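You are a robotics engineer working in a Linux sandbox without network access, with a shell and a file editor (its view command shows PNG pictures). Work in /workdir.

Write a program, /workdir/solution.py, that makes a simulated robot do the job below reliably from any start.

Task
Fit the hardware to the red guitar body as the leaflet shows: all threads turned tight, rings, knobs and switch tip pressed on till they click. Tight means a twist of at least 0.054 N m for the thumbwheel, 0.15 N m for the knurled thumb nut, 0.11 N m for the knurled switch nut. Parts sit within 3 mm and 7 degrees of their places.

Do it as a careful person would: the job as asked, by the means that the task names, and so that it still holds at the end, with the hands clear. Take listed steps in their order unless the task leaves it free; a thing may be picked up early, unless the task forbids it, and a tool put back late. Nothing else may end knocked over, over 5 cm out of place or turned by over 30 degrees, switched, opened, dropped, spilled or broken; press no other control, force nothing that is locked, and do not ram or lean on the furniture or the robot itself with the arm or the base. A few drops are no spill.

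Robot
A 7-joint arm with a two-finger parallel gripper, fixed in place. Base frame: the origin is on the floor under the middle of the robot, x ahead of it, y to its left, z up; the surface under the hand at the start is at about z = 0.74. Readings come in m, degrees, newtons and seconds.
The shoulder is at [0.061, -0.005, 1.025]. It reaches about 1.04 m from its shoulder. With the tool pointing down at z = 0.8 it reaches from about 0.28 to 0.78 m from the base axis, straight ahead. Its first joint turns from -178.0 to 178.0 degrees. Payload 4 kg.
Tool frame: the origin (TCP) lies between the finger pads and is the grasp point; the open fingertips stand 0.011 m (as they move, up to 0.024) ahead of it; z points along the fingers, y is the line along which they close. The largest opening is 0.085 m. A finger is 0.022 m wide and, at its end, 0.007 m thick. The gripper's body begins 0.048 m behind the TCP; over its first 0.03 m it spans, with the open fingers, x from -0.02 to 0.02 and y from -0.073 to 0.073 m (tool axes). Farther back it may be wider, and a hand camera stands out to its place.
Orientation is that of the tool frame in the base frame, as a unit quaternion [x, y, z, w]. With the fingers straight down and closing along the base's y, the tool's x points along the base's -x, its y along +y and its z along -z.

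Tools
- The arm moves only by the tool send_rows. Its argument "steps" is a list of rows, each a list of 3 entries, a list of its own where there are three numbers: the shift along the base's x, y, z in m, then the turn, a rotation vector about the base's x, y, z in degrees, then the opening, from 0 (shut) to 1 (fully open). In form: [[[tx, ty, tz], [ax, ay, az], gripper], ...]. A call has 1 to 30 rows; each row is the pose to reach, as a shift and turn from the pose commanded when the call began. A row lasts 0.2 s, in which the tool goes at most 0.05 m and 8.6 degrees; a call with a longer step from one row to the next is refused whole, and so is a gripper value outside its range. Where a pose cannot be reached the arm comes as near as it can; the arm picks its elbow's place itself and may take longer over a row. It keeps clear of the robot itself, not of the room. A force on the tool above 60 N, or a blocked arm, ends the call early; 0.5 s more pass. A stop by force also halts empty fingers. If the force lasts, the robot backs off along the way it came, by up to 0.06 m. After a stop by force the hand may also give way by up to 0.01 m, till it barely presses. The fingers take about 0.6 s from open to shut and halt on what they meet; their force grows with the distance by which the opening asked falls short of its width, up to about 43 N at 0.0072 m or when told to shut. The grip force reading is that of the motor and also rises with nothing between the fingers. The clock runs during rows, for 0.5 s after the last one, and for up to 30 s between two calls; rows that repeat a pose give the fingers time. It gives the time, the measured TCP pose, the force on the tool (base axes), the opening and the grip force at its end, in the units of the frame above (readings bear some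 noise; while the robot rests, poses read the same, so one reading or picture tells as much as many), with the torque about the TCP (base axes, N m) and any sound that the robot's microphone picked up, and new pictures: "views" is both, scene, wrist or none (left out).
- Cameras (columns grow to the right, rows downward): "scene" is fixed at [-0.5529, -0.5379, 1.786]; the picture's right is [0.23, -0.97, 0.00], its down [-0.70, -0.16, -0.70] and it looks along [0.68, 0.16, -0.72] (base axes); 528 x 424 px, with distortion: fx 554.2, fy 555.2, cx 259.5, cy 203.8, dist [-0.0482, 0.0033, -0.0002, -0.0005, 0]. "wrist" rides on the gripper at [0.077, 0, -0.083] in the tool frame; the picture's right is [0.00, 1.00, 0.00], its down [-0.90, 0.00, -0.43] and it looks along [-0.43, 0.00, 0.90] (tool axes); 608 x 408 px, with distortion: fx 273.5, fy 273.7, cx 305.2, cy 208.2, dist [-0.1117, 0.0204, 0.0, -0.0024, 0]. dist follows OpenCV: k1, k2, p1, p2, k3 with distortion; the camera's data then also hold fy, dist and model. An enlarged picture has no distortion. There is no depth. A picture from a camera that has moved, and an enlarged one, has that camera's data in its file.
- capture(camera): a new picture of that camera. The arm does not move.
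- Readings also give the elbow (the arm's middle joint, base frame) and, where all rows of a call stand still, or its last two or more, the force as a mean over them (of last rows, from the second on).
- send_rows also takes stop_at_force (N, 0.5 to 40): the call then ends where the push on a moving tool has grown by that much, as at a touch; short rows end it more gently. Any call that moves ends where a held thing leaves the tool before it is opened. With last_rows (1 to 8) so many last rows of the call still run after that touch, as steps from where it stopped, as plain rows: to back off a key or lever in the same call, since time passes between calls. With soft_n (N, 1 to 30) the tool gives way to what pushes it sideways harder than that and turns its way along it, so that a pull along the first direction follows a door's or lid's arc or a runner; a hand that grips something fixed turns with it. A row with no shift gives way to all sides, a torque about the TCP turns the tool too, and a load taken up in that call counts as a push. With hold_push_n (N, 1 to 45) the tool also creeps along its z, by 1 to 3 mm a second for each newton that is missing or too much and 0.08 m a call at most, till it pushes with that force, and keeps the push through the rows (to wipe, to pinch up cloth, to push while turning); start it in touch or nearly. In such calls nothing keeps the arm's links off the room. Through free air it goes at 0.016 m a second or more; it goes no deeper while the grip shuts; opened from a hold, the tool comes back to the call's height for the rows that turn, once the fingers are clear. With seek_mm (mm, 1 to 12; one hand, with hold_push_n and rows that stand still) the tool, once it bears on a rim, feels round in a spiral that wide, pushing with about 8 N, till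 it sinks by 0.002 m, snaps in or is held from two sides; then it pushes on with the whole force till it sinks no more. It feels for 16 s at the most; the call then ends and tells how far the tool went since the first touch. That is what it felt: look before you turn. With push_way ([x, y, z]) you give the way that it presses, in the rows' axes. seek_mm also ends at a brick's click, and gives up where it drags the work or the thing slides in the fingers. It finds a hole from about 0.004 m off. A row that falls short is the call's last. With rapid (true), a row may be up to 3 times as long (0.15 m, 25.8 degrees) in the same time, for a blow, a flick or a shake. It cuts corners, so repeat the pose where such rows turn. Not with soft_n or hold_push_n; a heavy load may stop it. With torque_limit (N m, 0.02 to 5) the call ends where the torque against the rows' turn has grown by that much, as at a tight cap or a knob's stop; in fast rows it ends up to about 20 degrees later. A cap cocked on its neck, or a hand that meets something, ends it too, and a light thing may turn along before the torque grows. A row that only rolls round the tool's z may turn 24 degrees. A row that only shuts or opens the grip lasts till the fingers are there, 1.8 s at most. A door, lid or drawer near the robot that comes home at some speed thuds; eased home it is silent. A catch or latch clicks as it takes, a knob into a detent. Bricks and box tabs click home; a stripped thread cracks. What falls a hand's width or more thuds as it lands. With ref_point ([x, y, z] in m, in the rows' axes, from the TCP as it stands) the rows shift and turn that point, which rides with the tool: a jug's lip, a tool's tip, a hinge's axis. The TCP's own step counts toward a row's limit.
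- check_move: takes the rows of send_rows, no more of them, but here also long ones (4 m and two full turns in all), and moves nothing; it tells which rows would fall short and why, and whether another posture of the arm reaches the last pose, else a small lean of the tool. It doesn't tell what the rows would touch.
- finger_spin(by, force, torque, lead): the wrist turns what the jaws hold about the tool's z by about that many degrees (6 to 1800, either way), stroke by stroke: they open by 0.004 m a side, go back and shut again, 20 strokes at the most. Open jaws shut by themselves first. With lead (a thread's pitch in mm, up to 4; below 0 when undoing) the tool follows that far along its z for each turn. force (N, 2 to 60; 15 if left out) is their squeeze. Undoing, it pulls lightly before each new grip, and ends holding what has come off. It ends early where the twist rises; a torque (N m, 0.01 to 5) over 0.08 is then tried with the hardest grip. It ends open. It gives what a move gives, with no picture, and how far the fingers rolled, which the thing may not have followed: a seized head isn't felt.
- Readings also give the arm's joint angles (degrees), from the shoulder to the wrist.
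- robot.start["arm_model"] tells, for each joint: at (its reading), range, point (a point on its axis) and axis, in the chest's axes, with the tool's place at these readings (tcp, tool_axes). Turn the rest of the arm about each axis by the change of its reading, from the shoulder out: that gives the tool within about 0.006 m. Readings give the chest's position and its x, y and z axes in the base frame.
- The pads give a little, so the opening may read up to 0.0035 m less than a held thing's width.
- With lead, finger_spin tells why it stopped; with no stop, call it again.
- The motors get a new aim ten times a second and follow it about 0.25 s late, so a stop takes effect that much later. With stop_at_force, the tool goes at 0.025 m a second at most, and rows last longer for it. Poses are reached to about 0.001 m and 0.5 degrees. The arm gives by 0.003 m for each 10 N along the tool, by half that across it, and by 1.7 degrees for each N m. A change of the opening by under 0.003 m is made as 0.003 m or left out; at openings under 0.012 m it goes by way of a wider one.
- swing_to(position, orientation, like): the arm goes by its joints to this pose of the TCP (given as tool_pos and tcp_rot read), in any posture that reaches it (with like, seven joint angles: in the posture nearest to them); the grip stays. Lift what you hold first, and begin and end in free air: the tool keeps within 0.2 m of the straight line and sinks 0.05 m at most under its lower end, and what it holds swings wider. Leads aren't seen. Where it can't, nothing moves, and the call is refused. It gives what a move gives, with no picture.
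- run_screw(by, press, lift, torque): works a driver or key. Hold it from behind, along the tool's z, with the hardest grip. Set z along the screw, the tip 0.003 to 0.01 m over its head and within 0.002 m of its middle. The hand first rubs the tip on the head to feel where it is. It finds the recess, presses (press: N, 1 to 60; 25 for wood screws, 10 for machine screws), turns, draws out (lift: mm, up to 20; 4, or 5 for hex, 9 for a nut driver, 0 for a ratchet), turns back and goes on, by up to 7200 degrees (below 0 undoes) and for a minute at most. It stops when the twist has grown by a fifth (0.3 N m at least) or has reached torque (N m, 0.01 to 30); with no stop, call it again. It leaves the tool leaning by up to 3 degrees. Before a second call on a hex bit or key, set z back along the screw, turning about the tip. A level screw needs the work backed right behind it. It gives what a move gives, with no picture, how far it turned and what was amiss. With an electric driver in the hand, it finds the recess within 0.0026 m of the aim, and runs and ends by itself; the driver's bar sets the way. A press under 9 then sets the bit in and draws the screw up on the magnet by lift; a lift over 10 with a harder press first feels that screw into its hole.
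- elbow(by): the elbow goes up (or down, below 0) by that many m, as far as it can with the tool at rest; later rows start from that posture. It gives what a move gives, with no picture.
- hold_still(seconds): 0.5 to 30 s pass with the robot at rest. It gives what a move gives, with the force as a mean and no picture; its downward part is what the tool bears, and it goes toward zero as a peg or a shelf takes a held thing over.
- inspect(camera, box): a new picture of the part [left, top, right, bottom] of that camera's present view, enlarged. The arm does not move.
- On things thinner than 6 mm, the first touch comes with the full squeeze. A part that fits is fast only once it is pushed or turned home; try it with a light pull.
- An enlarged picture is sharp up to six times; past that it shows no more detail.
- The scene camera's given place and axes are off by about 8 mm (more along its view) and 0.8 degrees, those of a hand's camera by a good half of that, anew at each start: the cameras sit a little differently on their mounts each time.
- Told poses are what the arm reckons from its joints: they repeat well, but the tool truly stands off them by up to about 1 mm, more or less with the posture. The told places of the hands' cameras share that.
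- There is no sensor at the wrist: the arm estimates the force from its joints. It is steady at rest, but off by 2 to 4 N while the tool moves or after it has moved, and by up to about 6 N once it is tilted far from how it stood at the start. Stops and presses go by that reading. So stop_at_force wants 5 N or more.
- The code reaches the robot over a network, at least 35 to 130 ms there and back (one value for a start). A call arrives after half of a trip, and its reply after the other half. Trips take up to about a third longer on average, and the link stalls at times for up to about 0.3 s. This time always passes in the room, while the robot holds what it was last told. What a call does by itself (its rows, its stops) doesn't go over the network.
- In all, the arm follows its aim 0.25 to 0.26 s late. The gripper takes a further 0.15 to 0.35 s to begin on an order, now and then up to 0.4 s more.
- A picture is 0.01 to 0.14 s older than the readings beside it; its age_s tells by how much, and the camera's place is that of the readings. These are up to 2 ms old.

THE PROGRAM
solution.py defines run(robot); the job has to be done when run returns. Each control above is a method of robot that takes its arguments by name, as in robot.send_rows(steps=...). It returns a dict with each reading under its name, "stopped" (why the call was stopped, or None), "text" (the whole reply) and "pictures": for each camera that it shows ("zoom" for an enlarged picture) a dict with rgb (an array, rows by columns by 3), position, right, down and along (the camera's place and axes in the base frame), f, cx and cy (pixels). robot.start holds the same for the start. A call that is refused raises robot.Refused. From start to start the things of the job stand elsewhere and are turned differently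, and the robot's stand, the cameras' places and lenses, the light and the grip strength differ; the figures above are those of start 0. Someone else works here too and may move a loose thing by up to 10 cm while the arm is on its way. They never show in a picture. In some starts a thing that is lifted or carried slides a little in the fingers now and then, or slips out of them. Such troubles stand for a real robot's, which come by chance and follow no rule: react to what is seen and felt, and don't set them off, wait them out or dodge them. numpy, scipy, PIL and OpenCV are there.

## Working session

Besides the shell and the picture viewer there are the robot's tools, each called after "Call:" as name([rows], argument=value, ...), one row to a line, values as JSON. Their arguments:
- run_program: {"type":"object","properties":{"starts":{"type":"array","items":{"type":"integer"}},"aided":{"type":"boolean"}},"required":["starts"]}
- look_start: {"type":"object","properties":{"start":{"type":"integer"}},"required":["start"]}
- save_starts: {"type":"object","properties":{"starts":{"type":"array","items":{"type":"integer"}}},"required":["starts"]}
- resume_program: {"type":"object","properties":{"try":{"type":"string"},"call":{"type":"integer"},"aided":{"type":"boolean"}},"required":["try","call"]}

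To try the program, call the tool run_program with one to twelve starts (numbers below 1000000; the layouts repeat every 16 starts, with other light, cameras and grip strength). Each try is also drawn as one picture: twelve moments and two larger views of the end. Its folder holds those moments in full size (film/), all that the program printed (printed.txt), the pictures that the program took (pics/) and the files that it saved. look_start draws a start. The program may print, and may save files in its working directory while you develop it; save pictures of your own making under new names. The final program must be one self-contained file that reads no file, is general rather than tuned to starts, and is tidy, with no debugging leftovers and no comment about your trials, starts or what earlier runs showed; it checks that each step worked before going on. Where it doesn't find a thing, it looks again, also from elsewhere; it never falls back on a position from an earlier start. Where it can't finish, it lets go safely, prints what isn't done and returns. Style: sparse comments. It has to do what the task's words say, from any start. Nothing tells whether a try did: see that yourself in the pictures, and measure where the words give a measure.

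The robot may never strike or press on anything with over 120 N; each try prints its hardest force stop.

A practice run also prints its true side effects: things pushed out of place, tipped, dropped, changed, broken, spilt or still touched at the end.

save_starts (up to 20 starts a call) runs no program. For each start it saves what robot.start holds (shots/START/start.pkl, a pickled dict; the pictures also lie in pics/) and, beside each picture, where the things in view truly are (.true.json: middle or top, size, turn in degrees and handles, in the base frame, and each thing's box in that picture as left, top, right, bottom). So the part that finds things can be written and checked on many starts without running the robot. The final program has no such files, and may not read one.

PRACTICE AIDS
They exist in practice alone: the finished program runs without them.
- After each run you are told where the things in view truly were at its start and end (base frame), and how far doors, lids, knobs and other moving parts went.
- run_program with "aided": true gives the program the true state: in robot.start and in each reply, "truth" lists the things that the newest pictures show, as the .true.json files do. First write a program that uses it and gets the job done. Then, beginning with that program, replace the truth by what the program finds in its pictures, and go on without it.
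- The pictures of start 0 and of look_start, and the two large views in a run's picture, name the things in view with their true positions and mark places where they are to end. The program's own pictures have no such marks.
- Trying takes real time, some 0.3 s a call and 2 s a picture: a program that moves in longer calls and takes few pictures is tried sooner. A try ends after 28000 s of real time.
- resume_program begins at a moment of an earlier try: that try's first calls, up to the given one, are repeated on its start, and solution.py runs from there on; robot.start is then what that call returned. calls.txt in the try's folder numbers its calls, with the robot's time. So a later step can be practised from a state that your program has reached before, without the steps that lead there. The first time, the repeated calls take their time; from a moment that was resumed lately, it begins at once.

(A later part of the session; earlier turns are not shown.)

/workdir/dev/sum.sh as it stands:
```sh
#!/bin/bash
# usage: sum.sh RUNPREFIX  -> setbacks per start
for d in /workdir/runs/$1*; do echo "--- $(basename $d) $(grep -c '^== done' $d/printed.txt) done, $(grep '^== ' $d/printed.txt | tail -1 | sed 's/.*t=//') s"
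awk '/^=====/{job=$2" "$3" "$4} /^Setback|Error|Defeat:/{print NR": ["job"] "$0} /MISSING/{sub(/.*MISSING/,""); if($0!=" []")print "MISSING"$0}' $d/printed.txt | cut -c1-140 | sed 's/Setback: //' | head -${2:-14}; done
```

Call:
run_program(starts=[96,97,99,101,105,106,108,124], aided=true)

```text
start 96: the program ran to its end; ended at 1747 s after 891 calls; force stops 0; side effects: none; picture: runs/042_start96/film.png
truly, at the start (base frame, m): pickup pad middle [0.151, -0.432, 0.744], turned -133.0 degrees; silver pickup middle [0.024, -0.487, 0.751], turned 65.0 degrees; pickup pad middle [0.521, -0.099, 0.744], turned -130.0 degrees; black pickup middle [0.56, 0.051, 0.751], turned -163.0 degrees; guitar bridge middle [0.711, -0.276, 0.747], turned -122.0 degrees; tailpiece middle [0.798, -0.285, 0.747], turned 29.0 degrees; switch washer middle [0.162, -0.609, 0.746], turned -128.0 degrees; pickguard middle [0.286, -0.637, 0.749], turned -135.0 degrees; pickup ring middle [0.194, -0.532, 0.743], turned 26.0 degrees; pickup ring middle [0.595, -0.164, 0.743], turned -128.0 degrees; thumbwheel middle [0.614, -0.08, 0.747], turned -138.0 degrees; knurled thumb nut middle [0.707, -0.124, 0.745], turned -99.0 degrees; thumbwheel middle [0.655, -0.041, 0.744], turned -141.0 degrees; knurled thumb nut middle [0.526, -0.008, 0.745], turned -150.0 degrees; gold knob middle [0.104, -0.554, 0.747], turned -91.0 degrees; gold knob middle [0.71, -0.208, 0.747], turned -126.0 degrees
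truly, at the end (base frame, m): pickup pad middle [0.151, -0.432, 0.744], turned -133.0 degrees; silver pickup middle [0.024, -0.487, 0.751], turned 65.0 degrees; pickup pad middle [0.521, -0.099, 0.744], turned -130.0 degrees; black pickup middle [0.56, 0.051, 0.751], turned -163.0 degrees; guitar bridge middle [0.711, -0.276, 0.747], turned -122.0 degrees; tailpiece middle [0.798, -0.285, 0.747], turned 29.0 degrees; switch washer middle [0.162, -0.609, 0.746], turned -128.0 degrees; pickguard middle [0.286, -0.637, 0.749], turned -135.0 degrees; pickup ring middle [0.194, -0.532, 0.743], turned 26.0 degrees; pickup ring middle [0.595, -0.164, 0.743], turned -128.0 degrees; thumbwheel middle [0.428, -0.261, 0.792], turned -105.0 degrees; knurled thumb nut middle [0.707, -0.124, 0.745], turned -99.0 degrees; thumbwheel middle [0.48, -0.313, 0.792], turned -27.0 degrees; knurled thumb nut middle [0.526, -0.008, 0.745], turned -150.0 degrees; gold knob middle [0.104, -0.554, 0.747], turned -91.0 degrees; gold knob middle [0.71, -0.208, 0.747], turned -126.0 degrees
                                                                                                                                                                                                                                                                                                                                                                                                                                                                                                                                                                                                                                                                                                                                                                                                                                                                                                                                                                                                                                                                                                                                                                                                                                                                                                                                                                    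                                                                                                                                                                                                                                                                                                                                                                                                                                                                                                                                                                                                                                                                                                                                                                                                                                                                                                                                                                                                                                                                                                                                                                                                                      
FITTED 2

start 97: the program ran to its end; ended at 1030 s after 593 calls; force stops 0; side effects: none; picture: runs/042_start97/film.png
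truly, at the start (base frame, m): pickup pad middle [0.525, -0.259, 0.744], turned -121.0 degrees; silver pickup middle [0.48, -0.343, 0.751], turned -74.0 degrees; pickup pad middle [0.431, 0.246, 0.744], turned -103.0 degrees; black pickup middle [0.439, 0.342, 0.751], turned -87.0 degrees; guitar bridge middle [0.781, 0.284, 0.747], turned -38.0 degrees; tailpiece middle [0.702, 0.321, 0.747], turned -179.0 degrees; switch washer middle [0.589, -0.342, 0.749], turned -90.0 degrees; pickguard middle [0.703, -0.298, 0.749], turned -90.0 degrees; pickup ring middle [0.646, -0.407, 0.745], turned 76.0 degrees; pickup ring middle [0.62, 0.258, 0.743], turned -116.0 degrees; thumbwheel middle [0.529, 0.33, 0.751], turned -90.0 degrees; knurled thumb nut middle [0.635, 0.356, 0.745], turned -35.0 degrees; thumbwheel middle [0.529, 0.38, 0.751], turned -90.0 degrees; knurled thumb nut middle [0.383, 0.191, 0.745], turned 98.0 degrees; gold knob middle [0.405, -0.421, 0.747], turned -155.0 degrees; gold knob middle [0.802, 0.371, 0.747], turned 88.0 degrees
truly, at the end (base frame, m): pickup pad middle [0.525, -0.259, 0.744], turned -121.0 degrees; silver pickup middle [0.48, -0.343, 0.751], turned -74.0 degrees; pickup pad middle [0.431, 0.246, 0.744], turned -103.0 degrees; black pickup middle [0.439, 0.342, 0.751], turned -87.0 degrees; guitar bridge middle [0.781, 0.284, 0.747], turned -38.0 degrees; tailpiece middle [0.702, 0.321, 0.747], turned -179.0 degrees; switch washer middle [0.589, -0.342, 0.749], turned -90.0 degrees; pickguard middle [0.703, -0.298, 0.749], turned -90.0 degrees; pickup ring middle [0.646, -0.407, 0.745], turned 76.0 degrees; pickup ring middle [0.62, 0.258, 0.743], turned -116.0 degrees; thumbwheel middle [0.529, 0.33, 0.751], turned -90.0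 degrees; knurled thumb nut middle [0.635, 0.356, 0.745], turned -35.0 degrees; thumbwheel middle [0.529, 0.38, 0.751], turned -90.0 degrees; knurled thumb nut middle [0.383, 0.191, 0.745], turned 98.0 degrees; gold knob middle [0.405, -0.421, 0.747], turned -155.0 degrees; gold knob middle [0.802, 0.371, 0.747], turned 88.0 degrees
                                                                                                                                                                                                                                                                                                                                                                                                                                                                                                                                                                                                                                                                                                                                                                                                                                                                                                                                                                                                                                                                                                                                                                                                                                                                                                                                                                                                                                                                                                                                                                                                                                                                                                                                                                                                                                                                                                                                                                                                                                                                                                                                                 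                                                                                                                                                                                                                                                                                                                                                                                                                                         
FITTED 0

start 99: the program ran to its end; ended at 631 s after 286 calls; force stops 0; side effects: none; picture: runs/042_start99/film.png
truly, at the start (base frame, m): pickup pad middle [0.038, -0.496, 0.744], turned -142.0 degrees; silver pickup middle [0.002, -0.571, 0.751], turned -138.0 degrees; pickup pad middle [0.432, -0.126, 0.744], turned -120.0 degrees; black pickup middle [0.502, -0.199, 0.751], turned -116.0 degrees; guitar bridge middle [0.531, -0.009, 0.747], turned 55.0 degrees; tailpiece middle [0.695, -0.263, 0.747], turned -163.0 degrees; switch washer middle [0.104, -0.658, 0.749], turned -135.0 degrees; pickguard middle [0.208, -0.692, 0.749], turned -130.0 degrees; pickup ring middle [0.145, -0.577, 0.743], turned -141.0 degrees; pickup ring middle [0.699, -0.393, 0.743], turned 37.0 degrees; thumbwheel middle [0.537, -0.141, 0.751], turned -135.0 degrees; knurled thumb nut middle [0.628, -0.213, 0.745], turned -71.0 degrees; thumbwheel middle [0.572, -0.105, 0.751], turned -135.0 degrees; knurled thumb nut middle [0.507, -0.093, 0.745], turned -141.0 degrees; gold knob middle [0.262, -0.805, 0.747], turned -119.0 degrees; gold knob middle [0.645, -0.153, 0.747], turned -148.0 degrees
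truly, at the end (base frame, m): pickup pad middle [0.038, -0.496, 0.744], turned -142.0 degrees; silver pickup middle [0.002, -0.571, 0.751], turned -138.0 degrees; pickup pad middle [0.432, -0.126, 0.744], turned -120.0 degrees; black pickup middle [0.502, -0.199, 0.751], turned -116.0 degrees; guitar bridge middle [0.531, -0.009, 0.747], turned 55.0 degrees; tailpiece middle [0.695, -0.263, 0.747], turned -163.0 degrees; switch washer middle [0.104, -0.658, 0.749], turned -135.0 degrees; pickguard middle [0.208, -0.692, 0.749], turned -130.0 degrees; pickup ring middle [0.145, -0.577, 0.743], turned -141.0 degrees; pickup ring middle [0.699, -0.393, 0.743], turned 37.0 degrees; thumbwheel middle [0.417, -0.376, 0.792], turned -27.0 degrees; knurled thumb nut middle [0.628, -0.213, 0.745], turned -71.0 degrees; thumbwheel middle [0.365, -0.323, 0.792], turned -177.0 degrees; knurled thumb nut middle [0.507, -0.093, 0.745], turned -141.0 degrees; gold knob middle [0.262, -0.805, 0.747], turned -119.0 degrees; gold knob middle [0.645, -0.153, 0.747], turned -148.0 degrees
                                                                                                                                                                                                                                                                                                                                                                                                                                                                                                                                                                                                                                                                                                                                                                                                                                                                                                                                                                                                                                                                                                                                                                                                                                                                                                                                                             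                                                                                                                                                                                                                                                                                                                                                                                                                                                                                                                                                                                                                                                                                                                                                                                                                                                                                                                                                                                                                                                                                                                                                                                                                             
FITTED 3

start 101: the program ran to its end; ended at 1711 s after 940 calls; force stops 0; side effects: none; picture: runs/042_start101/film.png
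truly, at the start (base frame, m): pickup pad middle [0.022, -0.655, 0.744], turned 1.0 degrees; silver pickup middle [0.076, -0.575, 0.751], turned -174.0 degrees; pickup pad middle [0.704, -0.121, 0.744], turned -108.0 degrees; black pickup middle [0.534, -0.015, 0.751], turned 0.0 degrees; guitar bridge middle [0.6, -0.273, 0.747], turned -141.0 degrees; tailpiece middle [0.709, -0.224, 0.747], turned -51.0 degrees; switch washer middle [0.139, -0.623, 0.749], turned -135.0 degrees; pickguard middle [0.251, -0.673, 0.749], turned -135.0 degrees; pickup ring middle [0.182, -0.573, 0.743], turned -135.0 degrees; pickup ring middle [0.529, -0.185, 0.743], turned -136.0 degrees; thumbwheel middle [0.58, -0.121, 0.744], turned -132.0 degrees; knurled thumb nut middle [0.489, -0.083, 0.745], turned 79.0 degrees; thumbwheel middle [0.634, -0.096, 0.745], turned -145.0 degrees; knurled thumb nut middle [0.652, -0.165, 0.745], turned 141.0 degrees; gold knob middle [0.312, -0.761, 0.747], turned 154.0 degrees; gold knob middle [0.756, -0.318, 0.747], turned 102.0 degrees
truly, at the end (base frame, m): pickup pad middle [0.022, -0.655, 0.744], turned 1.0 degrees; silver pickup middle [0.076, -0.575, 0.751], turned -174.0 degrees; pickup pad middle [0.704, -0.121, 0.744], turned -108.0 degrees; black pickup middle [0.534, -0.015, 0.751], turned 0.0 degrees; guitar bridge middle [0.6, -0.273, 0.747], turned -141.0 degrees; tailpiece middle [0.709, -0.224, 0.747], turned -51.0 degrees; switch washer middle [0.139, -0.623, 0.749], turned -135.0 degrees; pickguard middle [0.251, -0.673, 0.749], turned -135.0 degrees; pickup ring middle [0.182, -0.573, 0.743], turned -135.0 degrees; pickup ring middle [0.529, -0.185, 0.743], turned -136.0 degrees; thumbwheel middle [0.445, -0.347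, 0.792], turned 165.0 degrees; knurled thumb nut middle [0.489, -0.083, 0.745], turned 79.0 degrees; thumbwheel middle [0.392, -0.295, 0.792], turned -132.0 degrees; knurled thumb nut middle [0.652, -0.165, 0.745], turned 141.0 degrees; gold knob middle [0.312, -0.761, 0.747], turned 154.0 degrees; gold knob middle [0.756, -0.318, 0.747], turned 102.0 degrees
                                                                                                                                                                                                                                                                                                                                                                                                                                                                                                                                                                                                                                                                                                                                                                                                                                                                                                                                                                                                                                                                                                                                                                                                                                                                                                                                                                                                                                                                                                                                                                                                                                                                                                                                                                                                                                                                                                                                                                                                                                                                                                                     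                                                                                                                                                                                                                                                                                                                                                                                                                                                                     
FITTED 2

start 105: the program ran to its end; ended at 746 s after 320 calls; force stops 0; side effects: none; picture: runs/042_start105/film.png
truly, at the start (base frame, m): pickup pad middle [0.08, -0.46, 0.744], turned -138.0 degrees; silver pickup middle [0.005, -0.504, 0.751], turned 101.0 degrees; pickup pad middle [0.448, -0.064, 0.744], turned -134.0 degrees; black pickup middle [0.529, -0.042, 0.751], turned -55.0 degrees; guitar bridge middle [0.723, -0.249, 0.747], turned -46.0 degrees; tailpiece middle [0.759, -0.349, 0.747], turned -122.0 degrees; switch washer middle [0.139, -0.623, 0.749], turned -135.0 degrees; pickguard middle [0.259, -0.675, 0.749], turned -141.0 degrees; pickup ring middle [0.169, -0.567, 0.743], turned 41.0 degrees; pickup ring middle [0.558, -0.17, 0.743], turned 72.0 degrees; thumbwheel middle [0.586, -0.117, 0.744], turned -127.0 degrees; knurled thumb nut middle [0.58, 0.015, 0.745], turned -99.0 degrees; thumbwheel middle [0.607, -0.07, 0.751], turned -135.0 degrees; knurled thumb nut middle [0.438, -0.116, 0.745], turned -48.0 degrees; gold knob middle [0.025, -0.591, 0.747], turned 152.0 degrees; gold knob middle [0.629, -0.241, 0.747], turned 114.0 degrees
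truly, at the end (base frame, m): pickup pad middle [0.08, -0.46, 0.744], turned -138.0 degrees; silver pickup middle [0.005, -0.504, 0.751], turned 101.0 degrees; pickup pad middle [0.448, -0.064, 0.744], turned -134.0 degrees; black pickup middle [0.529, -0.042, 0.751], turned -55.0 degrees; guitar bridge middle [0.723, -0.249, 0.747], turned -46.0 degrees; tailpiece middle [0.759, -0.349, 0.747], turned -122.0 degrees; switch washer middle [0.139, -0.623, 0.749], turned -135.0 degrees; pickguard middle [0.259, -0.675, 0.749], turned -141.0 degrees; pickup ring middle [0.169, -0.567, 0.743], turned 41.0 degrees; pickup ring middle [0.558, -0.17, 0.743], turned 72.0 degrees; thumbwheel middle [0.402, -0.287, 0.792], turned 120.0 degrees; knurled thumb nut middle [0.58, 0.015, 0.745], turned -99.0 degrees; thumbwheel middle [0.455, -0.339, 0.792], turned -168.0 degrees; knurled thumb nut middle [0.438, -0.116, 0.745], turned -48.0 degrees; gold knob middle [0.025, -0.591, 0.747], turned 152.0 degrees; gold knob middle [0.629, -0.241, 0.747], turned 114.0 degrees
                                                                                                                                                                                                                                                                                                                                                                                                                                                                                                                                                                                                                                                                                                                                                                                                                                                                                                                                                                                                                                                                                                                                                                                                                                                                                                                                                                        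                                                                                                                                                                                                                                                                                                                                                                                                                                                                                                                                                                                                                                                                                                                                                                                                                                                                                                                                                                                                                                                                                                                                                                                                                  
FITTED 3

start 106: the program ran to its end; ended at 1722 s after 978 calls; force stops 0; side effects: none; picture: runs/042_start106/film.png
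truly, at the start (base frame, m): pickup pad middle [0.117, -0.692, 0.744], turned -42.0 degrees; silver pickup middle [0.034, -0.605, 0.751], turned 48.0 degrees; pickup pad middle [0.545, -0.177, 0.744], turned -152.0 degrees; black pickup middle [0.575, -0.091, 0.751], turned 70.0 degrees; guitar bridge middle [0.758, -0.147, 0.747], turned -122.0 degrees; tailpiece middle [0.802, -0.423, 0.747], turned -173.0 degrees; switch washer middle [0.21, -0.694, 0.749], turned -135.0 degrees; pickguard middle [0.322, -0.743, 0.749], turned -135.0 degrees; pickup ring middle [0.173, -0.619, 0.743], turned 59.0 degrees; pickup ring middle [0.61, -0.257, 0.743], turned -133.0 degrees; thumbwheel middle [0.643, -0.176, 0.751], turned -135.0 degrees; knurled thumb nut middle [0.763, -0.298, 0.745], turned 173.0 degrees; thumbwheel middle [0.695, -0.156, 0.744], turned -144.0 degrees; knurled thumb nut middle [0.489, -0.121, 0.745], turned -83.0 degrees; gold knob middle [0.209, -0.409, 0.747], turned -18.0 degrees; gold knob middle [0.716, -0.274, 0.747], turned -9.0 degrees
truly, at the end (base frame, m): pickup pad middle [0.117, -0.692, 0.744], turned -42.0 degrees; silver pickup middle [0.034, -0.605, 0.751], turned 48.0 degrees; pickup pad middle [0.545, -0.177, 0.744], turned -152.0 degrees; black pickup middle [0.575, -0.091, 0.751], turned 70.0 degrees; guitar bridge middle [0.758, -0.147, 0.747], turned -122.0 degrees; tailpiece middle [0.802, -0.423, 0.747], turned -173.0 degrees; switch washer middle [0.21, -0.694, 0.749], turned -135.0 degrees; pickguard middle [0.322, -0.743, 0.749], turned -135.0 degrees; pickup ring middle [0.173, -0.619, 0.743], turned 59.0 degrees; pickup ring middle [0.61, -0.257, 0.743], turned -133.0 degrees; thumbwheel middle [0.463, -0.367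, 0.792], turned -167.0 degrees; knurled thumb nut middle [0.763, -0.298, 0.745], turned 173.0 degrees; thumbwheel middle [0.516, -0.419, 0.792], turned -62.0 degrees; knurled thumb nut middle [0.489, -0.121, 0.745], turned -83.0 degrees; gold knob middle [0.209, -0.409, 0.747], turned -18.0 degrees; gold knob middle [0.716, -0.274, 0.747], turned -9.0 degrees
                                                                                                                                                                                                                                                                                                                                                                                                                                                                                                                                                                                                                                                                                                                                                                                                                                                                                                                                                                                                                                                                                                                                                                                                                                                                                                                                                                                                                                                                                                                                                                                                                                                                                                                                                                                                                                                                                                                                                                                                                                                                                                                     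                                                                                                                                                                                                                                                                                                                                                                                                                                                                     
FITTED 2

start 108: the program ran to its end; ended at 763 s after 383 calls; force stops 0; side effects: none; picture: runs/042_start108/film.png
truly, at the start (base frame, m): pickup pad middle [0.541, -0.42, 0.744], turned 104.0 degrees; silver pickup middle [0.435, -0.452, 0.751], turned -87.0 degrees; pickup pad middle [0.383, 0.123, 0.744], turned -90.0 degrees; black pickup middle [0.359, 0.215, 0.751], turned 9.0 degrees; guitar bridge middle [0.802, 0.189, 0.747], turned 49.0 degrees; tailpiece middle [0.768, 0.116, 0.747], turned -74.0 degrees; switch washer middle [0.549, -0.513, 0.746], turned -85.0 degrees; pickguard middle [0.653, -0.448, 0.749], turned -90.0 degrees; pickup ring middle [0.772, -0.488, 0.743], turned 85.0 degrees; pickup ring middle [0.495, 0.101, 0.743], turned -87.0 degrees; thumbwheel middle [0.479, 0.18, 0.751], turned -90.0 degrees; knurled thumb nut middle [0.41, 0.227, 0.745], turned 88.0 degrees; thumbwheel middle [0.494, 0.229, 0.744], turned -99.0 degrees; knurled thumb nut middle [0.344, 0.15, 0.745], turned -172.0 degrees; gold knob middle [0.355, -0.421, 0.747], turned -125.0 degrees; gold knob middle [0.675, 0.211, 0.747], turned -89.0 degrees
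truly, at the end (base frame, m): pickup pad middle [0.541, -0.42, 0.744], turned 104.0 degrees; silver pickup middle [0.435, -0.452, 0.751], turned -87.0 degrees; pickup pad middle [0.383, 0.123, 0.744], turned -90.0 degrees; black pickup middle [0.359, 0.215, 0.751], turned 9.0 degrees; tailpiece middle [0.768, 0.116, 0.747], turned -74.0 degrees; switch washer middle [0.549, -0.513, 0.746], turned -85.0 degrees; pickguard middle [0.653, -0.448, 0.749], turned -90.0 degrees; pickup ring middle [0.772, -0.488, 0.743], turned 85.0 degrees; pickup ring middle [0.495, 0.101, 0.743], turned -87.0 degrees; thumbwheel middle [0.56, -0.07, 0.792], turned -124.0 degrees; knurled thumb nut middle [0.41, 0.227, 0.745], turned 88.0 degrees; thumbwheel middle [0.486, -0.078, 0.792], turned 157.0 degrees; knurled thumb nut middle [0.344, 0.15, 0.745], turned -172.0 degrees; gold knob middle [0.355, -0.421, 0.747], turned -125.0 degrees; gold knob middle [0.675, 0.211, 0.747], turned -89.0 degrees; black knob middle [0.317, -0.313, 0.747], turned -46.0 degrees
                                                                                                                                                                                                                                                                                                                                                                                                                                                                                                                                                                                                                                                                                                                                                                                                                                                                                                                                                                                                                                                                                                                                                                                                                                                                                                                                                                                       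                                                                                                                                                                                                                                                                                                                                                                                                                                                                                                                                                                                                                                                                                                                                                                                                                                                                                                                                                                                                                                                                                                                                                                                                   
FITTED 3

start 124: the program ran to its end; ended at 596 s after 285 calls; force stops 0; side effects: none; picture: runs/042_start124/film.png
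truly, at the start (base frame, m): pickup pad middle [0.541, -0.42, 0.744], turned 104.0 degrees; silver pickup middle [0.435, -0.452, 0.751], turned -87.0 degrees; pickup pad middle [0.383, 0.123, 0.744], turned -90.0 degrees; black pickup middle [0.359, 0.215, 0.751], turned 9.0 degrees; guitar bridge middle [0.802, 0.189, 0.747], turned 49.0 degrees; tailpiece middle [0.768, 0.116, 0.747], turned -74.0 degrees; switch washer middle [0.549, -0.513, 0.746], turned -85.0 degrees; pickguard middle [0.653, -0.448, 0.749], turned -90.0 degrees; pickup ring middle [0.772, -0.488, 0.743], turned 85.0 degrees; pickup ring middle [0.495, 0.101, 0.743], turned -87.0 degrees; thumbwheel middle [0.479, 0.18, 0.751], turned -90.0 degrees; knurled thumb nut middle [0.41, 0.227, 0.745], turned 88.0 degrees; thumbwheel middle [0.494, 0.229, 0.744], turned -99.0 degrees; knurled thumb nut middle [0.344, 0.15, 0.745], turned -172.0 degrees; gold knob middle [0.355, -0.421, 0.747], turned -125.0 degrees; gold knob middle [0.675, 0.211, 0.747], turned -89.0 degrees
truly, at the end (base frame, m): pickup pad middle [0.541, -0.42, 0.744], turned 104.0 degrees; silver pickup middle [0.435, -0.452, 0.751], turned -87.0 degrees; pickup pad middle [0.383, 0.123, 0.744], turned -90.0 degrees; black pickup middle [0.359, 0.215, 0.751], turned 9.0 degrees; guitar bridge middle [0.802, 0.189, 0.747], turned 49.0 degrees; tailpiece middle [0.768, 0.116, 0.747], turned -74.0 degrees; switch washer middle [0.549, -0.513, 0.746], turned -85.0 degrees; pickguard middle [0.653, -0.448, 0.749], turned -90.0 degrees; pickup ring middle [0.772, -0.488, 0.743], turned 85.0 degrees; pickup ring middle [0.41, -0.552, 0.743], turned 119.0 degrees; thumbwheel middle [0.559, -0.081, 0.792], turned -68.0 degrees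; knurled thumb nut middle [0.41, 0.227, 0.745], turned 88.0 degrees; thumbwheel middle [0.485, -0.081, 0.792], turned 176.0 degrees; knurled thumb nut middle [0.344, 0.15, 0.745], turned -172.0 degrees; gold knob middle [0.355, -0.421, 0.747], turned -125.0 degrees; gold knob middle [0.675, 0.211, 0.747], turned -89.0 degrees
                                                                                                                                                                                                                                                                                                                                                                                                                                                                                                                                                                                                                                                                                                                                                                                                                                                                                                                                                                                                                                                                                                                                                                                                                                                                                                                                                                                                                                                                                                                                                                                                                                                                                                                                                                                                                                                                                                                                                                                                                                                                                                                                                       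                                                                                                                                                                                                                                                                                                                                                                                                                                   
FITTED 3
```

```bash
cd /workdir; dev/sum.sh 042 9; grep -n "DROP\|push_body\|staging" runs/042*/printed.txt | cut -c1-140 | awk -F: '{c[$1]++; if(c[$1]<=8)print}'
```

```text
--- 042_start101 2 done, 827 s
MISSING ['ring', 'thumbwheel']
133: [switch tip (129,] the switch tip cannot be gripped where it seems to lie.
268: [switch tip (129,] <run_path>.Defeat: it takes too long
--- 042_start105 3 done, 736 s
MISSING ['ring', 'thumbwheel']
75: [switch tip (129,] the switch tip had to be given more room.
86: [switch tip (129,] the switch tip had to be given more room.
97: [switch tip (129,] the switch tip had to be given more room.
--- 042_start106 2 done, 811 s
MISSING ['ring', 'thumbwheel']
121: [switch tip (129,] the switch tip cannot be gripped where it seems to lie.
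185: [switch tip (129,] the switch tip cannot be gripped where it seems to lie.
267: [switch tip (129,] <run_path>.Defeat: it takes too long
--- 042_start108 3 done, 754 s
MISSING ['ring', 'thumbwheel']
98: [switch tip (129,] the switch tip had to be given more room.
--- 042_start124 3 done, 588 s
MISSING ['ring', 'thumbwheel']
--- 042_start96 2 done, 440 s
MISSING ['ring', 'thumbwheel']
72: [switch tip (129,] the switch tip cannot be gripped where it seems to lie.
81: [switch tip (129,] the switch tip cannot be gripped where it seems to lie.
93: [switch tip (129,] the switch tip cannot be gripped where it seems to lie.
228: [switch tip (129,] a switch tip is nowhere to be seen.
238: [switch tip (129,] the switch tip cannot be gripped where it seems to lie.
247: [switch tip (129,] the switch tip cannot be gripped where it seems to lie.
268: [switch tip (129,] <run_path>.Defeat: it takes too long
--- 042_start97 0 done,  s
MISSING',[k.name for k in f.missing]);mark(f,'surveyed')
152: [] <run_path>.Defeat: a switch tip is nowhere to be seen
--- 042_start99 3 done, 622 s
MISSING ['ring', 'thumbwheel']
70: [switch tip (129,] the switch tip had to be given more room.
81: [switch tip (129,] the switch tip had to be given more room.
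runs/042_start101/printed.txt:8:DROP switch tip [143.3 -46.7  10. ]
runs/042_start101/printed.txt:73:DROP thumbwheel [-272.1  -18.3    3.7]
runs/042_start101/printed.txt:131: [445] push_body False predicted [0. 0. 0.] rot[0. 0. 0.]
runs/042_start105/printed.txt:8:DROP switch tip [132.2 -48.8  10. ]
runs/042_start105/printed.txt:20:DROP thumbwheel [-291.   -18.4    3.6]
runs/042_start105/printed.txt:73: [213] push_body True predicted [-10.   1.  -0.] rot[ 0.   0.  -0.1]
runs/042_start105/printed.txt:84: [239] push_body True predicted [-9.8  1.   0. ] rot[-0.  -0.  -0.1]
runs/042_start105/printed.txt:95: [263] push_body True predicted [-4.1  7.4 -0. ] rot[0.  0.  2.8]
runs/042_start106/printed.txt:8:DROP switch tip [140.  -48.9  10. ]
runs/042_start106/printed.txt:71:DROP thumbwheel [292.7 -71.7   4. ]
runs/042_start106/printed.txt:119: [438] push_body False predicted [0. 0. 0.] rot[0. 0. 0.]
runs/042_start106/printed.txt:183: [699] push_body False predicted [0. 0. 0.] rot[0. 0. 0.]
runs/042_start108/printed.txt:4:staging failed 
runs/042_start108/printed.txt:19:DROP switch tip [153.3  46.   10. ]
runs/042_start108/printed.txt:45:DROP thumbwheel [-267.3  -18.2    3.4]
runs/042_start108/printed.txt:96: [314] push_body True predicted [-5.3 13.6  0. ] rot[-0.  -0.   6.6]
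runs/042_start124/printed.txt:8:DROP switch tip [143.  -47.3  10. ]
runs/042_start124/printed.txt:19:DROP thumbwheel [-269.8  -23.2    3.5]
runs/042_start96/printed.txt:8:DROP switch tip [121.9 -48.   10. ]
runs/042_start96/printed.txt:19:DROP thumbwheel [273.6 -18.4   4.1]
runs/042_start96/printed.txt:70: [208] push_body False predicted [0. 0. 0.] rot[0. 0. 0.]
runs/042_start96/printed.txt:79: [230] push_body False predicted [0. 0. 0.] rot[0. 0. 0.]
runs/042_start96/printed.txt:91: [266] push_body False predicted [0. 0. 0.] rot[0. 0. 0.]
runs/042_start96/printed.txt:236: [859] push_body False predicted [0. 0. 0.] rot[0. 0. 0.]
runs/042_start96/printed.txt:245: [881] push_body False predicted [0. 0. 0.] rot[0. 0. 0.]
runs/042_start97/printed.txt:8:DROP switch tip [136.1 -47.   10. ]
runs/042_start99/printed.txt:8:DROP switch tip [147.4 -47.1  10. ]
runs/042_start99/printed.txt:19:DROP thumbwheel [235.  -10.4   3.6]
runs/042_start99/printed.txt:68: [197] push_body True predicted [-3.8  6.7 -0. ] rot[-0.   0.   2.5]
runs/042_start99/printed.txt:79: [221] push_body True predicted [-3.6 -5.5  0. ] rot[ 0.  -0.  -2.9]
```

```bash
cd /workdir; for s in 97 101 106; do echo "--- $s"; sed -n 8,30p runs/042_start$s/printed.txt | cut -c1-150; done; sed -n 64,72p runs/042_start96/printed.txt | cut -c1-150;  sed -n 10,18p runs/042_start96/printed.txt | cut -c1-150; cat src/40_fit.py | sed -n 1,100p
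```

```text
--- 97
DROP switch tip [136.1 -47.   10. ]
   suspect n=20 top=0.78 score=0.45 at [120.2 -43.5   7.9] z.up=0.04
 [50] hunt [119.9 -43.7   0. ] found []
 [50] scan [136.1 -47.    0. ] found []
 [54] scan [136.1 -47.   70. ] found []
 [62] hunt [126.9 -80.9 -70. ] found []
 [62] scan [136.1 -47.  -70. ] found []
   suspect n=19 top=0.83 score=0.45 at [120.3 -43.2   8.4] z.up=0.03
 [71] hunt [136.1 -47.    0. ] found []
   suspect n=20 top=0.82 score=0.45 at [120.2 -43.4   8.5] z.up=0.03
 [84] hunt [120.  -43.1   0. ] found []
 [84] scan [ 80. -90.   0.] found []
   suspect n=7 top=0.72 score=0.43 at [120.3 -43.3   8.4] z.up=0.01
 [93] hunt [110. -10.   0.] found []
 [97] scan [ 80. 100.   0.] found []
 [100] hunt [ 110. -140.    0.] found []
   suspect n=20 top=0.78 score=0.43 at [120.9 -43.   10.1] z.up=-0.00
 [110] hunt [136.1 -47.   70. ] found []
   suspect n=3 top=0.84 score=0.47 at [120.3 -43.2   8.7] z.up=-0.01
 [120] hunt [136.1 -47.  -70. ] found []
 [124] scan [310. -90.   0.] found []
 [127] hunt [240. -10.   0.] found []
 [131] scan [310. 100.   0.] found []
--- 101
DROP switch tip [143.3 -46.7  10. ]
   suspect n=20 top=0.89 score=0.39 at [125.7 -43.6   8.5] z.up=0.01
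 [52] hunt [125.3 -44.3   0. ] found []
 [52] scan [143.3 -46.7   0. ] found []
   suspect n=20 top=0.88 score=0.43 at [126.8 -42.4  57.3] z.up=-0.89
 [66] hunt [125.7 -44.   70. ] found []
 [66] scan [143.3 -46.7  70. ] found []
   suspect n=20 top=0.89 score=0.44 at [125.2 -43.3   7.9] z.up=-0.01
 [80] hunt [124.9 -43.3 -70. ] found []
 [80] scan [143.3 -46.7 -70. ] found []
   suspect n=20 top=0.94 score=0.49 at [125.  -43.7   7. ] z.up=-0.04
 [89] hunt [143.3 -46.7   0. ] found []
   suspect n=20 top=0.87 score=0.43 at [125.7 -43.6   8.2] z.up=-0.01
 [102] hunt [126.3 -43.6   0. ] found []
 [102] scan [ 80. -90.   0.] found []
   suspect n=12 top=0.84 score=0.50 at [125.5 -43.6   8.5] z.up=-0.03
 [111] hunt [110. -10.   0.] found []
 [118] hunt [47.8 93.9  0. ] found []
 [118] scan [ 80. 100.   0.] found []
 [121] hunt [ 110. -140.    0.] found []
   suspect n=18 top=0.93 score=0.42 at [126.  -43.5   9.4] z.up=-0.02
 [131] hunt [143.3 -46.7  70. ] found []
   suspect n=18 top=0.90 score=0.48 at [124.7 -43.5   6.4] z.up=-0.10
--- 106
DROP switch tip [140.  -48.9  10. ]
   suspect n=20 top=0.91 score=0.51 at [123.1 -43.9   8.6] z.up=-0.00
 [52] hunt [122.8 -44.7   0. ] found []
 [52] scan [140.  -48.9   0. ] found []
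   suspect n=20 top=0.95 score=0.53 at [123.1 -44.    8.9] z.up=0.00
 [67] hunt [122.8 -44.3  70. ] found []
 [67] scan [140.  -48.9  70. ] found []
   suspect n=4 top=0.77 score=0.56 at [122.8 -43.9   8.2] z.up=0.00
 [82] hunt [125.8 -80.3 -70. ] found []
 [82] scan [140.  -48.9 -70. ] found []
   suspect n=13 top=0.90 score=0.54 at [123.1 -44.    8.9] z.up=-0.01
 [91] hunt [140.  -48.9   0. ] found []
   suspect n=20 top=0.90 score=0.52 at [123.2 -44.    8.9] z.up=0.00
 [104] hunt [123.6 -43.8   0. ] found []
 [104] scan [ 80. -90.   0.] found []
   suspect n=17 top=0.82 score=0.53 at [123.  -44.    8.8] z.up=0.00
 [113] hunt [110. -10.   0.] found []
   suspect n=20 top=0.70 score=0.00 at [ 122.4 -182.6   21.3] z.up=0.87
 [122] hunt [ 110. -140.    0.] found []
 [126] scan [ 80. 100.   0.] found []
   suspect n=16 top=0.98 score=0.54 at [123.7 -43.8  10.1] z.up=0.06
 [136] hunt [140.  -48.9  70. ] found []
   suspect n=13 top=0.87 score=0.54 at [123.  -43.9   8.9] z.up=-0.01
   #200 fing by=14 torque=0.14 lead=0.05 p[-88.9 -37.4  24.9] F[ 0.   0.6 -1.5] w25.5 j=41,-14 the twist at the wrist rose to the torque asked for {'f
 [203] tighten True calls 32
 [204] sits True [ 0.  -0.   0.8] rot[-0.2  0.  -0.1] sup 0.90
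== done at call 204 t=440
===== switch tip (129, 92)
 [204] hindrance None
 [208] push_body False predicted [0. 0. 0.] rot[0. 0. 0.]
 [208] approach FAILED sup [0.91, 0.9]
Setback: the switch tip cannot be gripped where it seems to lie.
 [51] hunt [121.1 -59.5   0. ] found [('switch tip', '[121.4 -67.9   8.2] rot[-66.1  68.8  68.5]', 0.73)]
  FOUND score 0.73 tilt 88 no truth
 [51] scan [121.9 -48.    0. ] found [('switch tip', '[121.4 -67.9   8.2] rot[-66.1  68.8  68.5]', 0.73)]
 [55] watch [-405.2  -32.1    1.3] rot[-0.   0.  18.4] sup 0.82
 [58] watch [-405.4  -31.8    1.2] rot[-0.   0.  67.3] sup 0.94
 [61] watch [-405.2  -32.1    1.3] rot[   0.     0.  -173.2] sup 0.83
 [62] approach thumbwheel final=True risk=1.1 cost=1.6 tilt=0 width=18 open=29 held=[ 0.  -0.  24.7]
   #64 send stop_a=8 p[-405.3  -31.9  -20. ] F[-0.3  0.5 -1.2] w28.3 j=53,-35  
 [66] grasp w=16.8 g=36

# ---------------------------------------------------------------- fitting shapes to pictures

def edge_field(rgb, seen, soft):
    """Saturated edge strength with twice the edge's direction as its phase."""
    gx, gy = (cv2.Sobel(rgb, cv2.CV_32F, *d) / 8 for d in ((1, 0), (0, 1)))
    z = (gx * gx - gy * gy).sum(-1) + 2j * (gx * gy).sum(-1)
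    return z / (np.abs(z) + soft ** 2) * cv2.erode(seen.astype(np.uint8), np.ones((3, 3)))


def edge_template(points, tangents, step, radius):
    template = np.zeros((2 * radius + 1,) * 2, np.complex64)
    uv = points[:, :2] / step + radius
    phase = -np.exp(2j * np.arctan2(tangents[:, 1], tangents[:, 0])) / len(uv)
    i, w = np.floor(uv).astype(int), uv % 1
    for a in (0, 1):
        for b in (0, 1):
            np.add.at(template, (i[:, 1] + b, i[:, 0] + a), phase * abs(1 - a - w[:, 0]) * abs(1 - b - w[:, 1]))
    return template


class Match:
    """The visible edges of a posed shape, paired with edges in a view."""

    def __init__(self, view, shape, pose, reach):
        self.view = view
        eye = carried(inverse(pose), view.camera[:3, 3])
        points, tangents = shape.edges(eye)
        uv = view.project(carried(pose, points))
        seen = view.shows(uv) & ~view.screened(carried(pose, points))
        self.points, uv = points[seen], uv[seen]
        self.scale = view.f / np.linalg.norm(eye - points.mean(0))
        self.reach = max(2.0, reach * self.scale)
        if len(uv):
            way = unit(view.project(carried(pose, self.points + 1e-4 * tangents[seen])) - uv)
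            self.normal = way[:, ::-1] * (1, -1)
            self.pair(uv)

    def pair(self, uv):
        d = np.arange(-self.reach - 1.5, self.reach + 1.6, 0.5)
        line = uv[:, None] + d[:, None] * self.normal[:, None]
        side = 1.5 * self.normal[:, None, ::-1] * (-1, 1)
        colours = sum(self.view.sample(line + k * side) for k in (-1, 0, 1)) / 3
        g = np.linalg.norm(colours[:, 2:] - colours[:, :-2], axis=2)
        mid, d = g[:, 1:-1], d[2:-2]
        peaks = ((mid >= g[:, 2:]) & (mid >= g[:, :-2])) * mid
        i, n = (np.sqrt(peaks) * np.exp(-(d / self.reach) ** 2)).argmax(1), np.arange(len(uv))
        a, b, c = g[n, i], g[n, i + 1], g[n, i + 2]
        self.offset = d[i] + 0.5 * np.clip(0.5 * (a - c) / np.minimum(a - 2 * b + c, -1e-6), -1, 1)
        self.target = uv + self.offset[:, None] * self.normal
        self.ridges = peaks ** 2 / (peaks ** 2 + 25)
        self.weight = self.ridges[n, i]

    def misses(self, pose, camera=None):
        return ((self.view.project(carried(pose, self.points), camera) - self.target) * self.normal).sum(1)

    def merits(self, shifts, blur):
        """Summed edge strength for rows of shifts (px) along the normals."""
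        sigma = max(1.2, 2 * blur * self.scale)
        ridges = ndimage.gaussian_filter1d(self.ridges, sigma, mode="constant") * sigma * 2.5
        columns = np.clip(np.round(2 * (shifts + self.reach - 0.5)).astype(int), 0, ridges.shape[1] - 1)
        return np.minimum(ridges, 1)[np.arange(len(ridges)), columns].sum(1)


def matches_of(views, shape, pose, reach):
    return [m for m in (Match(view, shape, pose, reach * MM) for view in views) if len(m.points)]


def slopes(function, x):
    return np.array([function(x + e) - function(x - e) for e in np.eye(len(x)) * 1e-6]).T / 2e-6


def settle(misses, weight, scale, x, centre, spread, rounds=3):
    """Robust least squares with a Gaussian prior on x."""
    for _ in range(rounds):
        r, J = misses(x), slopes(misses, x)
        w = weight / (scale ** 2 + r ** 2)
        x = x - np.linalg.solve(J.T @ (J * w[:, None]) + np.diag(spread ** -2.0),
                                J.T @ (w * r) + (x - centre) / spread ** 2)
    return x


def scatter(matches, posed, spread):
    """The best of many trial poses, drawn ever closer together."""
    random, best = np.random.default_rng(0), np.zeros(6)
    rates = [slopes(lambda v: m.misses(posed(v)), best) for m in matches]
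    count = sum(len(m.points) for m in matches)
    for width, blur in ((1.0, 0.35), (0.45, 0.22), (0.2, 0.12)):
        trials = np.vstack([best, best + random.normal(size=(1200, 6)) * spread * width])
        merit = sum(m.merits(trials @ J.T, blur * MM) for m, J in zip(matches, rates)) / count
        best = trials[(merit - 0.004 * ((trials / spread) ** 2).sum(1)).argmax()]
    return best


def edge_hits(views, shape, pose, slack=1.0):
    """How well the pictures bear out each point on the shape's visible edges."""
    return np.concatenate([np.zeros(0)] + [m.weight * (np.abs(m.offset) < slack * max(1.0, 0.35 * MM * m.scale))
                                           for m in matches_of(views, shape, pose, 0.7 * slack)])
```

```bash
cd /workdir; cat src/20_view.py; sed -n 1,60p src/30_shapes.py
```

```text
# ---------------------------------------------------------------- pictures

NOMINAL_MOUNT = frame([0.077, 0, -0.0824]) @ about(1, -25.47) @ about(2, 90)


def told_pose(picture):
    axes = np.array([picture[k] for k in ("right", "down", "along")]).T
    return frame(picture["position"], Rotation.from_matrix(axes).as_matrix())


class View:
    """A picture and the pose of its camera."""

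    def __init__(self, picture, camera, tool=None, opening=None):
        self.rgb = picture["rgb"]
        self.smooth = cv2.GaussianBlur(self.rgb.astype(np.float32), (0, 0), 0.9)
        self.size = np.array(self.rgb.shape[1::-1])
        self.f = picture["f"]
        self.centre = np.array([picture["cx"], picture["cy"]])
        self.k = picture.get("dist", (0, 0))[:2]
        self.camera, self.tool, self.opening = camera, tool, opening
        self.screens = []
        self.clear = np.ones(self.rgb.shape[:2], np.uint8)
        if tool is not None:
            for box in finger_boxes(opening, 0.001):
                self.blank(carried(tool, box))

    def blank(self, corners):
        hull = cv2.convexHull(np.clip(self.project(corners), -9000, 9000).astype(np.int32))
        cv2.fillConvexPoly(self.clear, hull, 0)

    def project(self, points, camera=None):
        q = carried(inverse(self.camera if camera is None else camera), points)
        n = q[..., :2] / np.maximum(q[..., 2:], 0.005)
        if self.k[0]:
            r2 = np.minimum((n * n).sum(-1, keepdims=True), 2.0)
            n = n * (1 + self.k[0] * r2 + self.k[1] * r2 * r2)
        return n * self.f + self.centre

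    def shows(self, uv, margin=3):
        inside = ((uv >= margin) & (uv < self.size - 1 - margin)).all(-1)
        i = np.clip(uv, 0, self.size - 1).astype(int)
        return inside & (self.clear[i[..., 1], i[..., 0]] > 0)

    def screened(self, points):
        """Which points lie behind the posed shapes listed in screens."""
        hidden = np.zeros(len(points), bool)
        for shape, pose in self.screens:
            back = inverse(pose)
            for solid in shape.solids:
                hidden |= solid.hides(carried(back, points), carried(back, self.camera[:3, 3]))
        return hidden

    def sample(self, uv):
        flat = uv.astype(np.float32).reshape(len(uv), -1, 2)
        colours = cv2.remap(self.smooth, flat, None, cv2.INTER_LINEAR, borderMode=cv2.BORDER_REPLICATE)
        return colours.reshape(uv.shape[:-1] + (3,))

    def rectified(self, points):
        uv = self.project(points)
        return self.sample(uv), self.shows(uv)


def fingertip(opening):
    """How far the fingertips stand ahead of the TCP."""
    return 0.0104 + np.sqrt(0.0575 ** 2 - (opening / 2 - 0.0055) ** 2) - 0.044


def box(x, y, z):
    return np.array([(a, b, c) for a in x for b in y for c in z], float)


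def finger_boxes(opening, grow=0.0):
    """Corners of convex pieces that enclose the two fingers, in the tool frame, from the tips back."""
    tip, y = fingertip(opening), opening / 2

    def section(x, inner, outer, z):
        return box([-x - grow, x + grow], [inner - grow / 2, outer + grow], [z + grow])
    heel, knee = section(0.0135, y, y + 0.021, tip - 0.034), section(0.02, y, y + 0.033, tip - 0.046)
    pieces = [(section(0.011, y, y + 0.0075, tip), section(0.011, y, y + 0.0075, tip - 0.038)),
              (section(0.008, y + 0.006, y + 0.014, tip - 0.009), heel), (heel, knee),
              (knee, section(0.02, 0, y / 3 + 0.063, -0.075)),
              (section(0.02, 0, y / 3 + 0.063, -0.075), section(0.02, 0, y / 3 + 0.055, -0.097))]
    return [np.vstack(piece) * (1, side, 1) for piece in pieces for side in (1, -1)]


def correlate(field, templates):
    """Slides each centred template over the field."""
    h, w = field.shape
    size = [fft.next_fast_len(n + len(templates[0])) for n in (h, w)]
    spectrum = fft.fft2(field.astype(np.complex64), size)
    for template in templates:
        c = len(template) // 2
        kernel = fft.fft2(np.conj(template[::-1, ::-1]).astype(np.complex64), size)
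        yield fft.ifft2(spectrum * kernel).real[c:c + h, c:c + w]


# ---------------------------------------------------------------- shapes (mm, z up from the foot)

class Solid:
    """A convex prism, or a cone where the upper outline is scaled.

    Foot tells whether the lower rim shows, and top whether the upper one is sharp enough to show from above.
    """

    def __init__(self, outline, z0, z1, taper=1.0, step=1.5, foot=True, top=True):
        self.outline, self.z0, self.z1, self.foot, self.top = np.asarray(outline, float), z0, z1, foot, top
        self.lower, self.tangent = along(self.outline, z0, step)
        middle = self.outline.mean(0) * MM
        self.upper = np.c_[middle + (self.lower[:, :2] - middle) * taper, np.full(len(self.lower), z1 * MM)]
        self.normal = unit(np.cross(self.tangent, self.upper - self.lower))
        self.round = np.ptp(np.linalg.norm(self.outline - self.outline.mean(0), axis=1)) < 0.1
        self.rungs = np.linspace(0, 1, int((z1 - z0) / step) + 2)[1:-1, None]
        thin = max(1, len(self.lower) // 40)
        self.corners = np.vstack([self.lower[::thin], self.upper[::thin]])
        self.planes = np.unique(ConvexHull(self.corners).equations.round(6), axis=0)

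    def edges(self, eye):
        facing = ((eye - self.lower) * self.normal).sum(1)
        front, from_side = facing > 0, abs(unit(eye)[2]) < 0.6
        top = (front | (eye[2] > self.z1 * MM)) & (self.top or unit(eye)[2] < 0.6)
        foot = (front | (eye[2] < self.z0 * MM)) & self.foot
        yield self.upper[top], self.tangent[top]
        yield self.lower[foot], self.tangent[foot]
        if self.round or from_side:
            for i in np.flatnonzero(front != np.roll(front, 1)):
                w = facing[i] / (facing[i] - facing[i - 1])
                a, b = ((1 - w) * ring[i] + w * ring[i - 1] for ring in (self.lower, self.upper))
                yield a + self.rungs * (b - a), np.tile(unit(b - a), (len(self.rungs), 1))

    def hides(self, points, eye):
        depth = points @ self.planes[:, :3].T + self.planes[:, 3] + 0.3 * MM
        rate = (eye - points) @ self.planes[:, :3].T
        t = -depth / np.where(np.abs(rate) < 1e-12, 1e-12, rate)
        return np.where(rate < 0, t, 0).max(1).clip(0) < np.where(rate >= 0, t, 1).min(1)


class Shape:
    """Solids, and lines drawn on their tops and under their foot (holes, studs)."""

    def __init__(self, solids, marks=(), step=1.2, under=()):
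        self.solids = solids
        self.marks = [along(outline, z, step) for outline, z in marks]
        self.under = [along(outline, z, step) for outline, z in under]

    def edges(self, eye):
        groups = [(None, p, t) for p, t in self.marks if eye[2] > p[0, 2]]
        groups += [(None, p, t) for p, t in self.under if eye[2] < p[0, 2]]
        groups += [(solid, p, t) for solid in self.solids for p, t in solid.edges(eye)]
        points, tangents = [], []
        for owner, p, t in groups:
            for solid in self.solids:
                if solid is not owner and len(p):
                    free = ~solid.hides(p, eye)
                    p, t = p[free], t[free]
            points.append(p)
```

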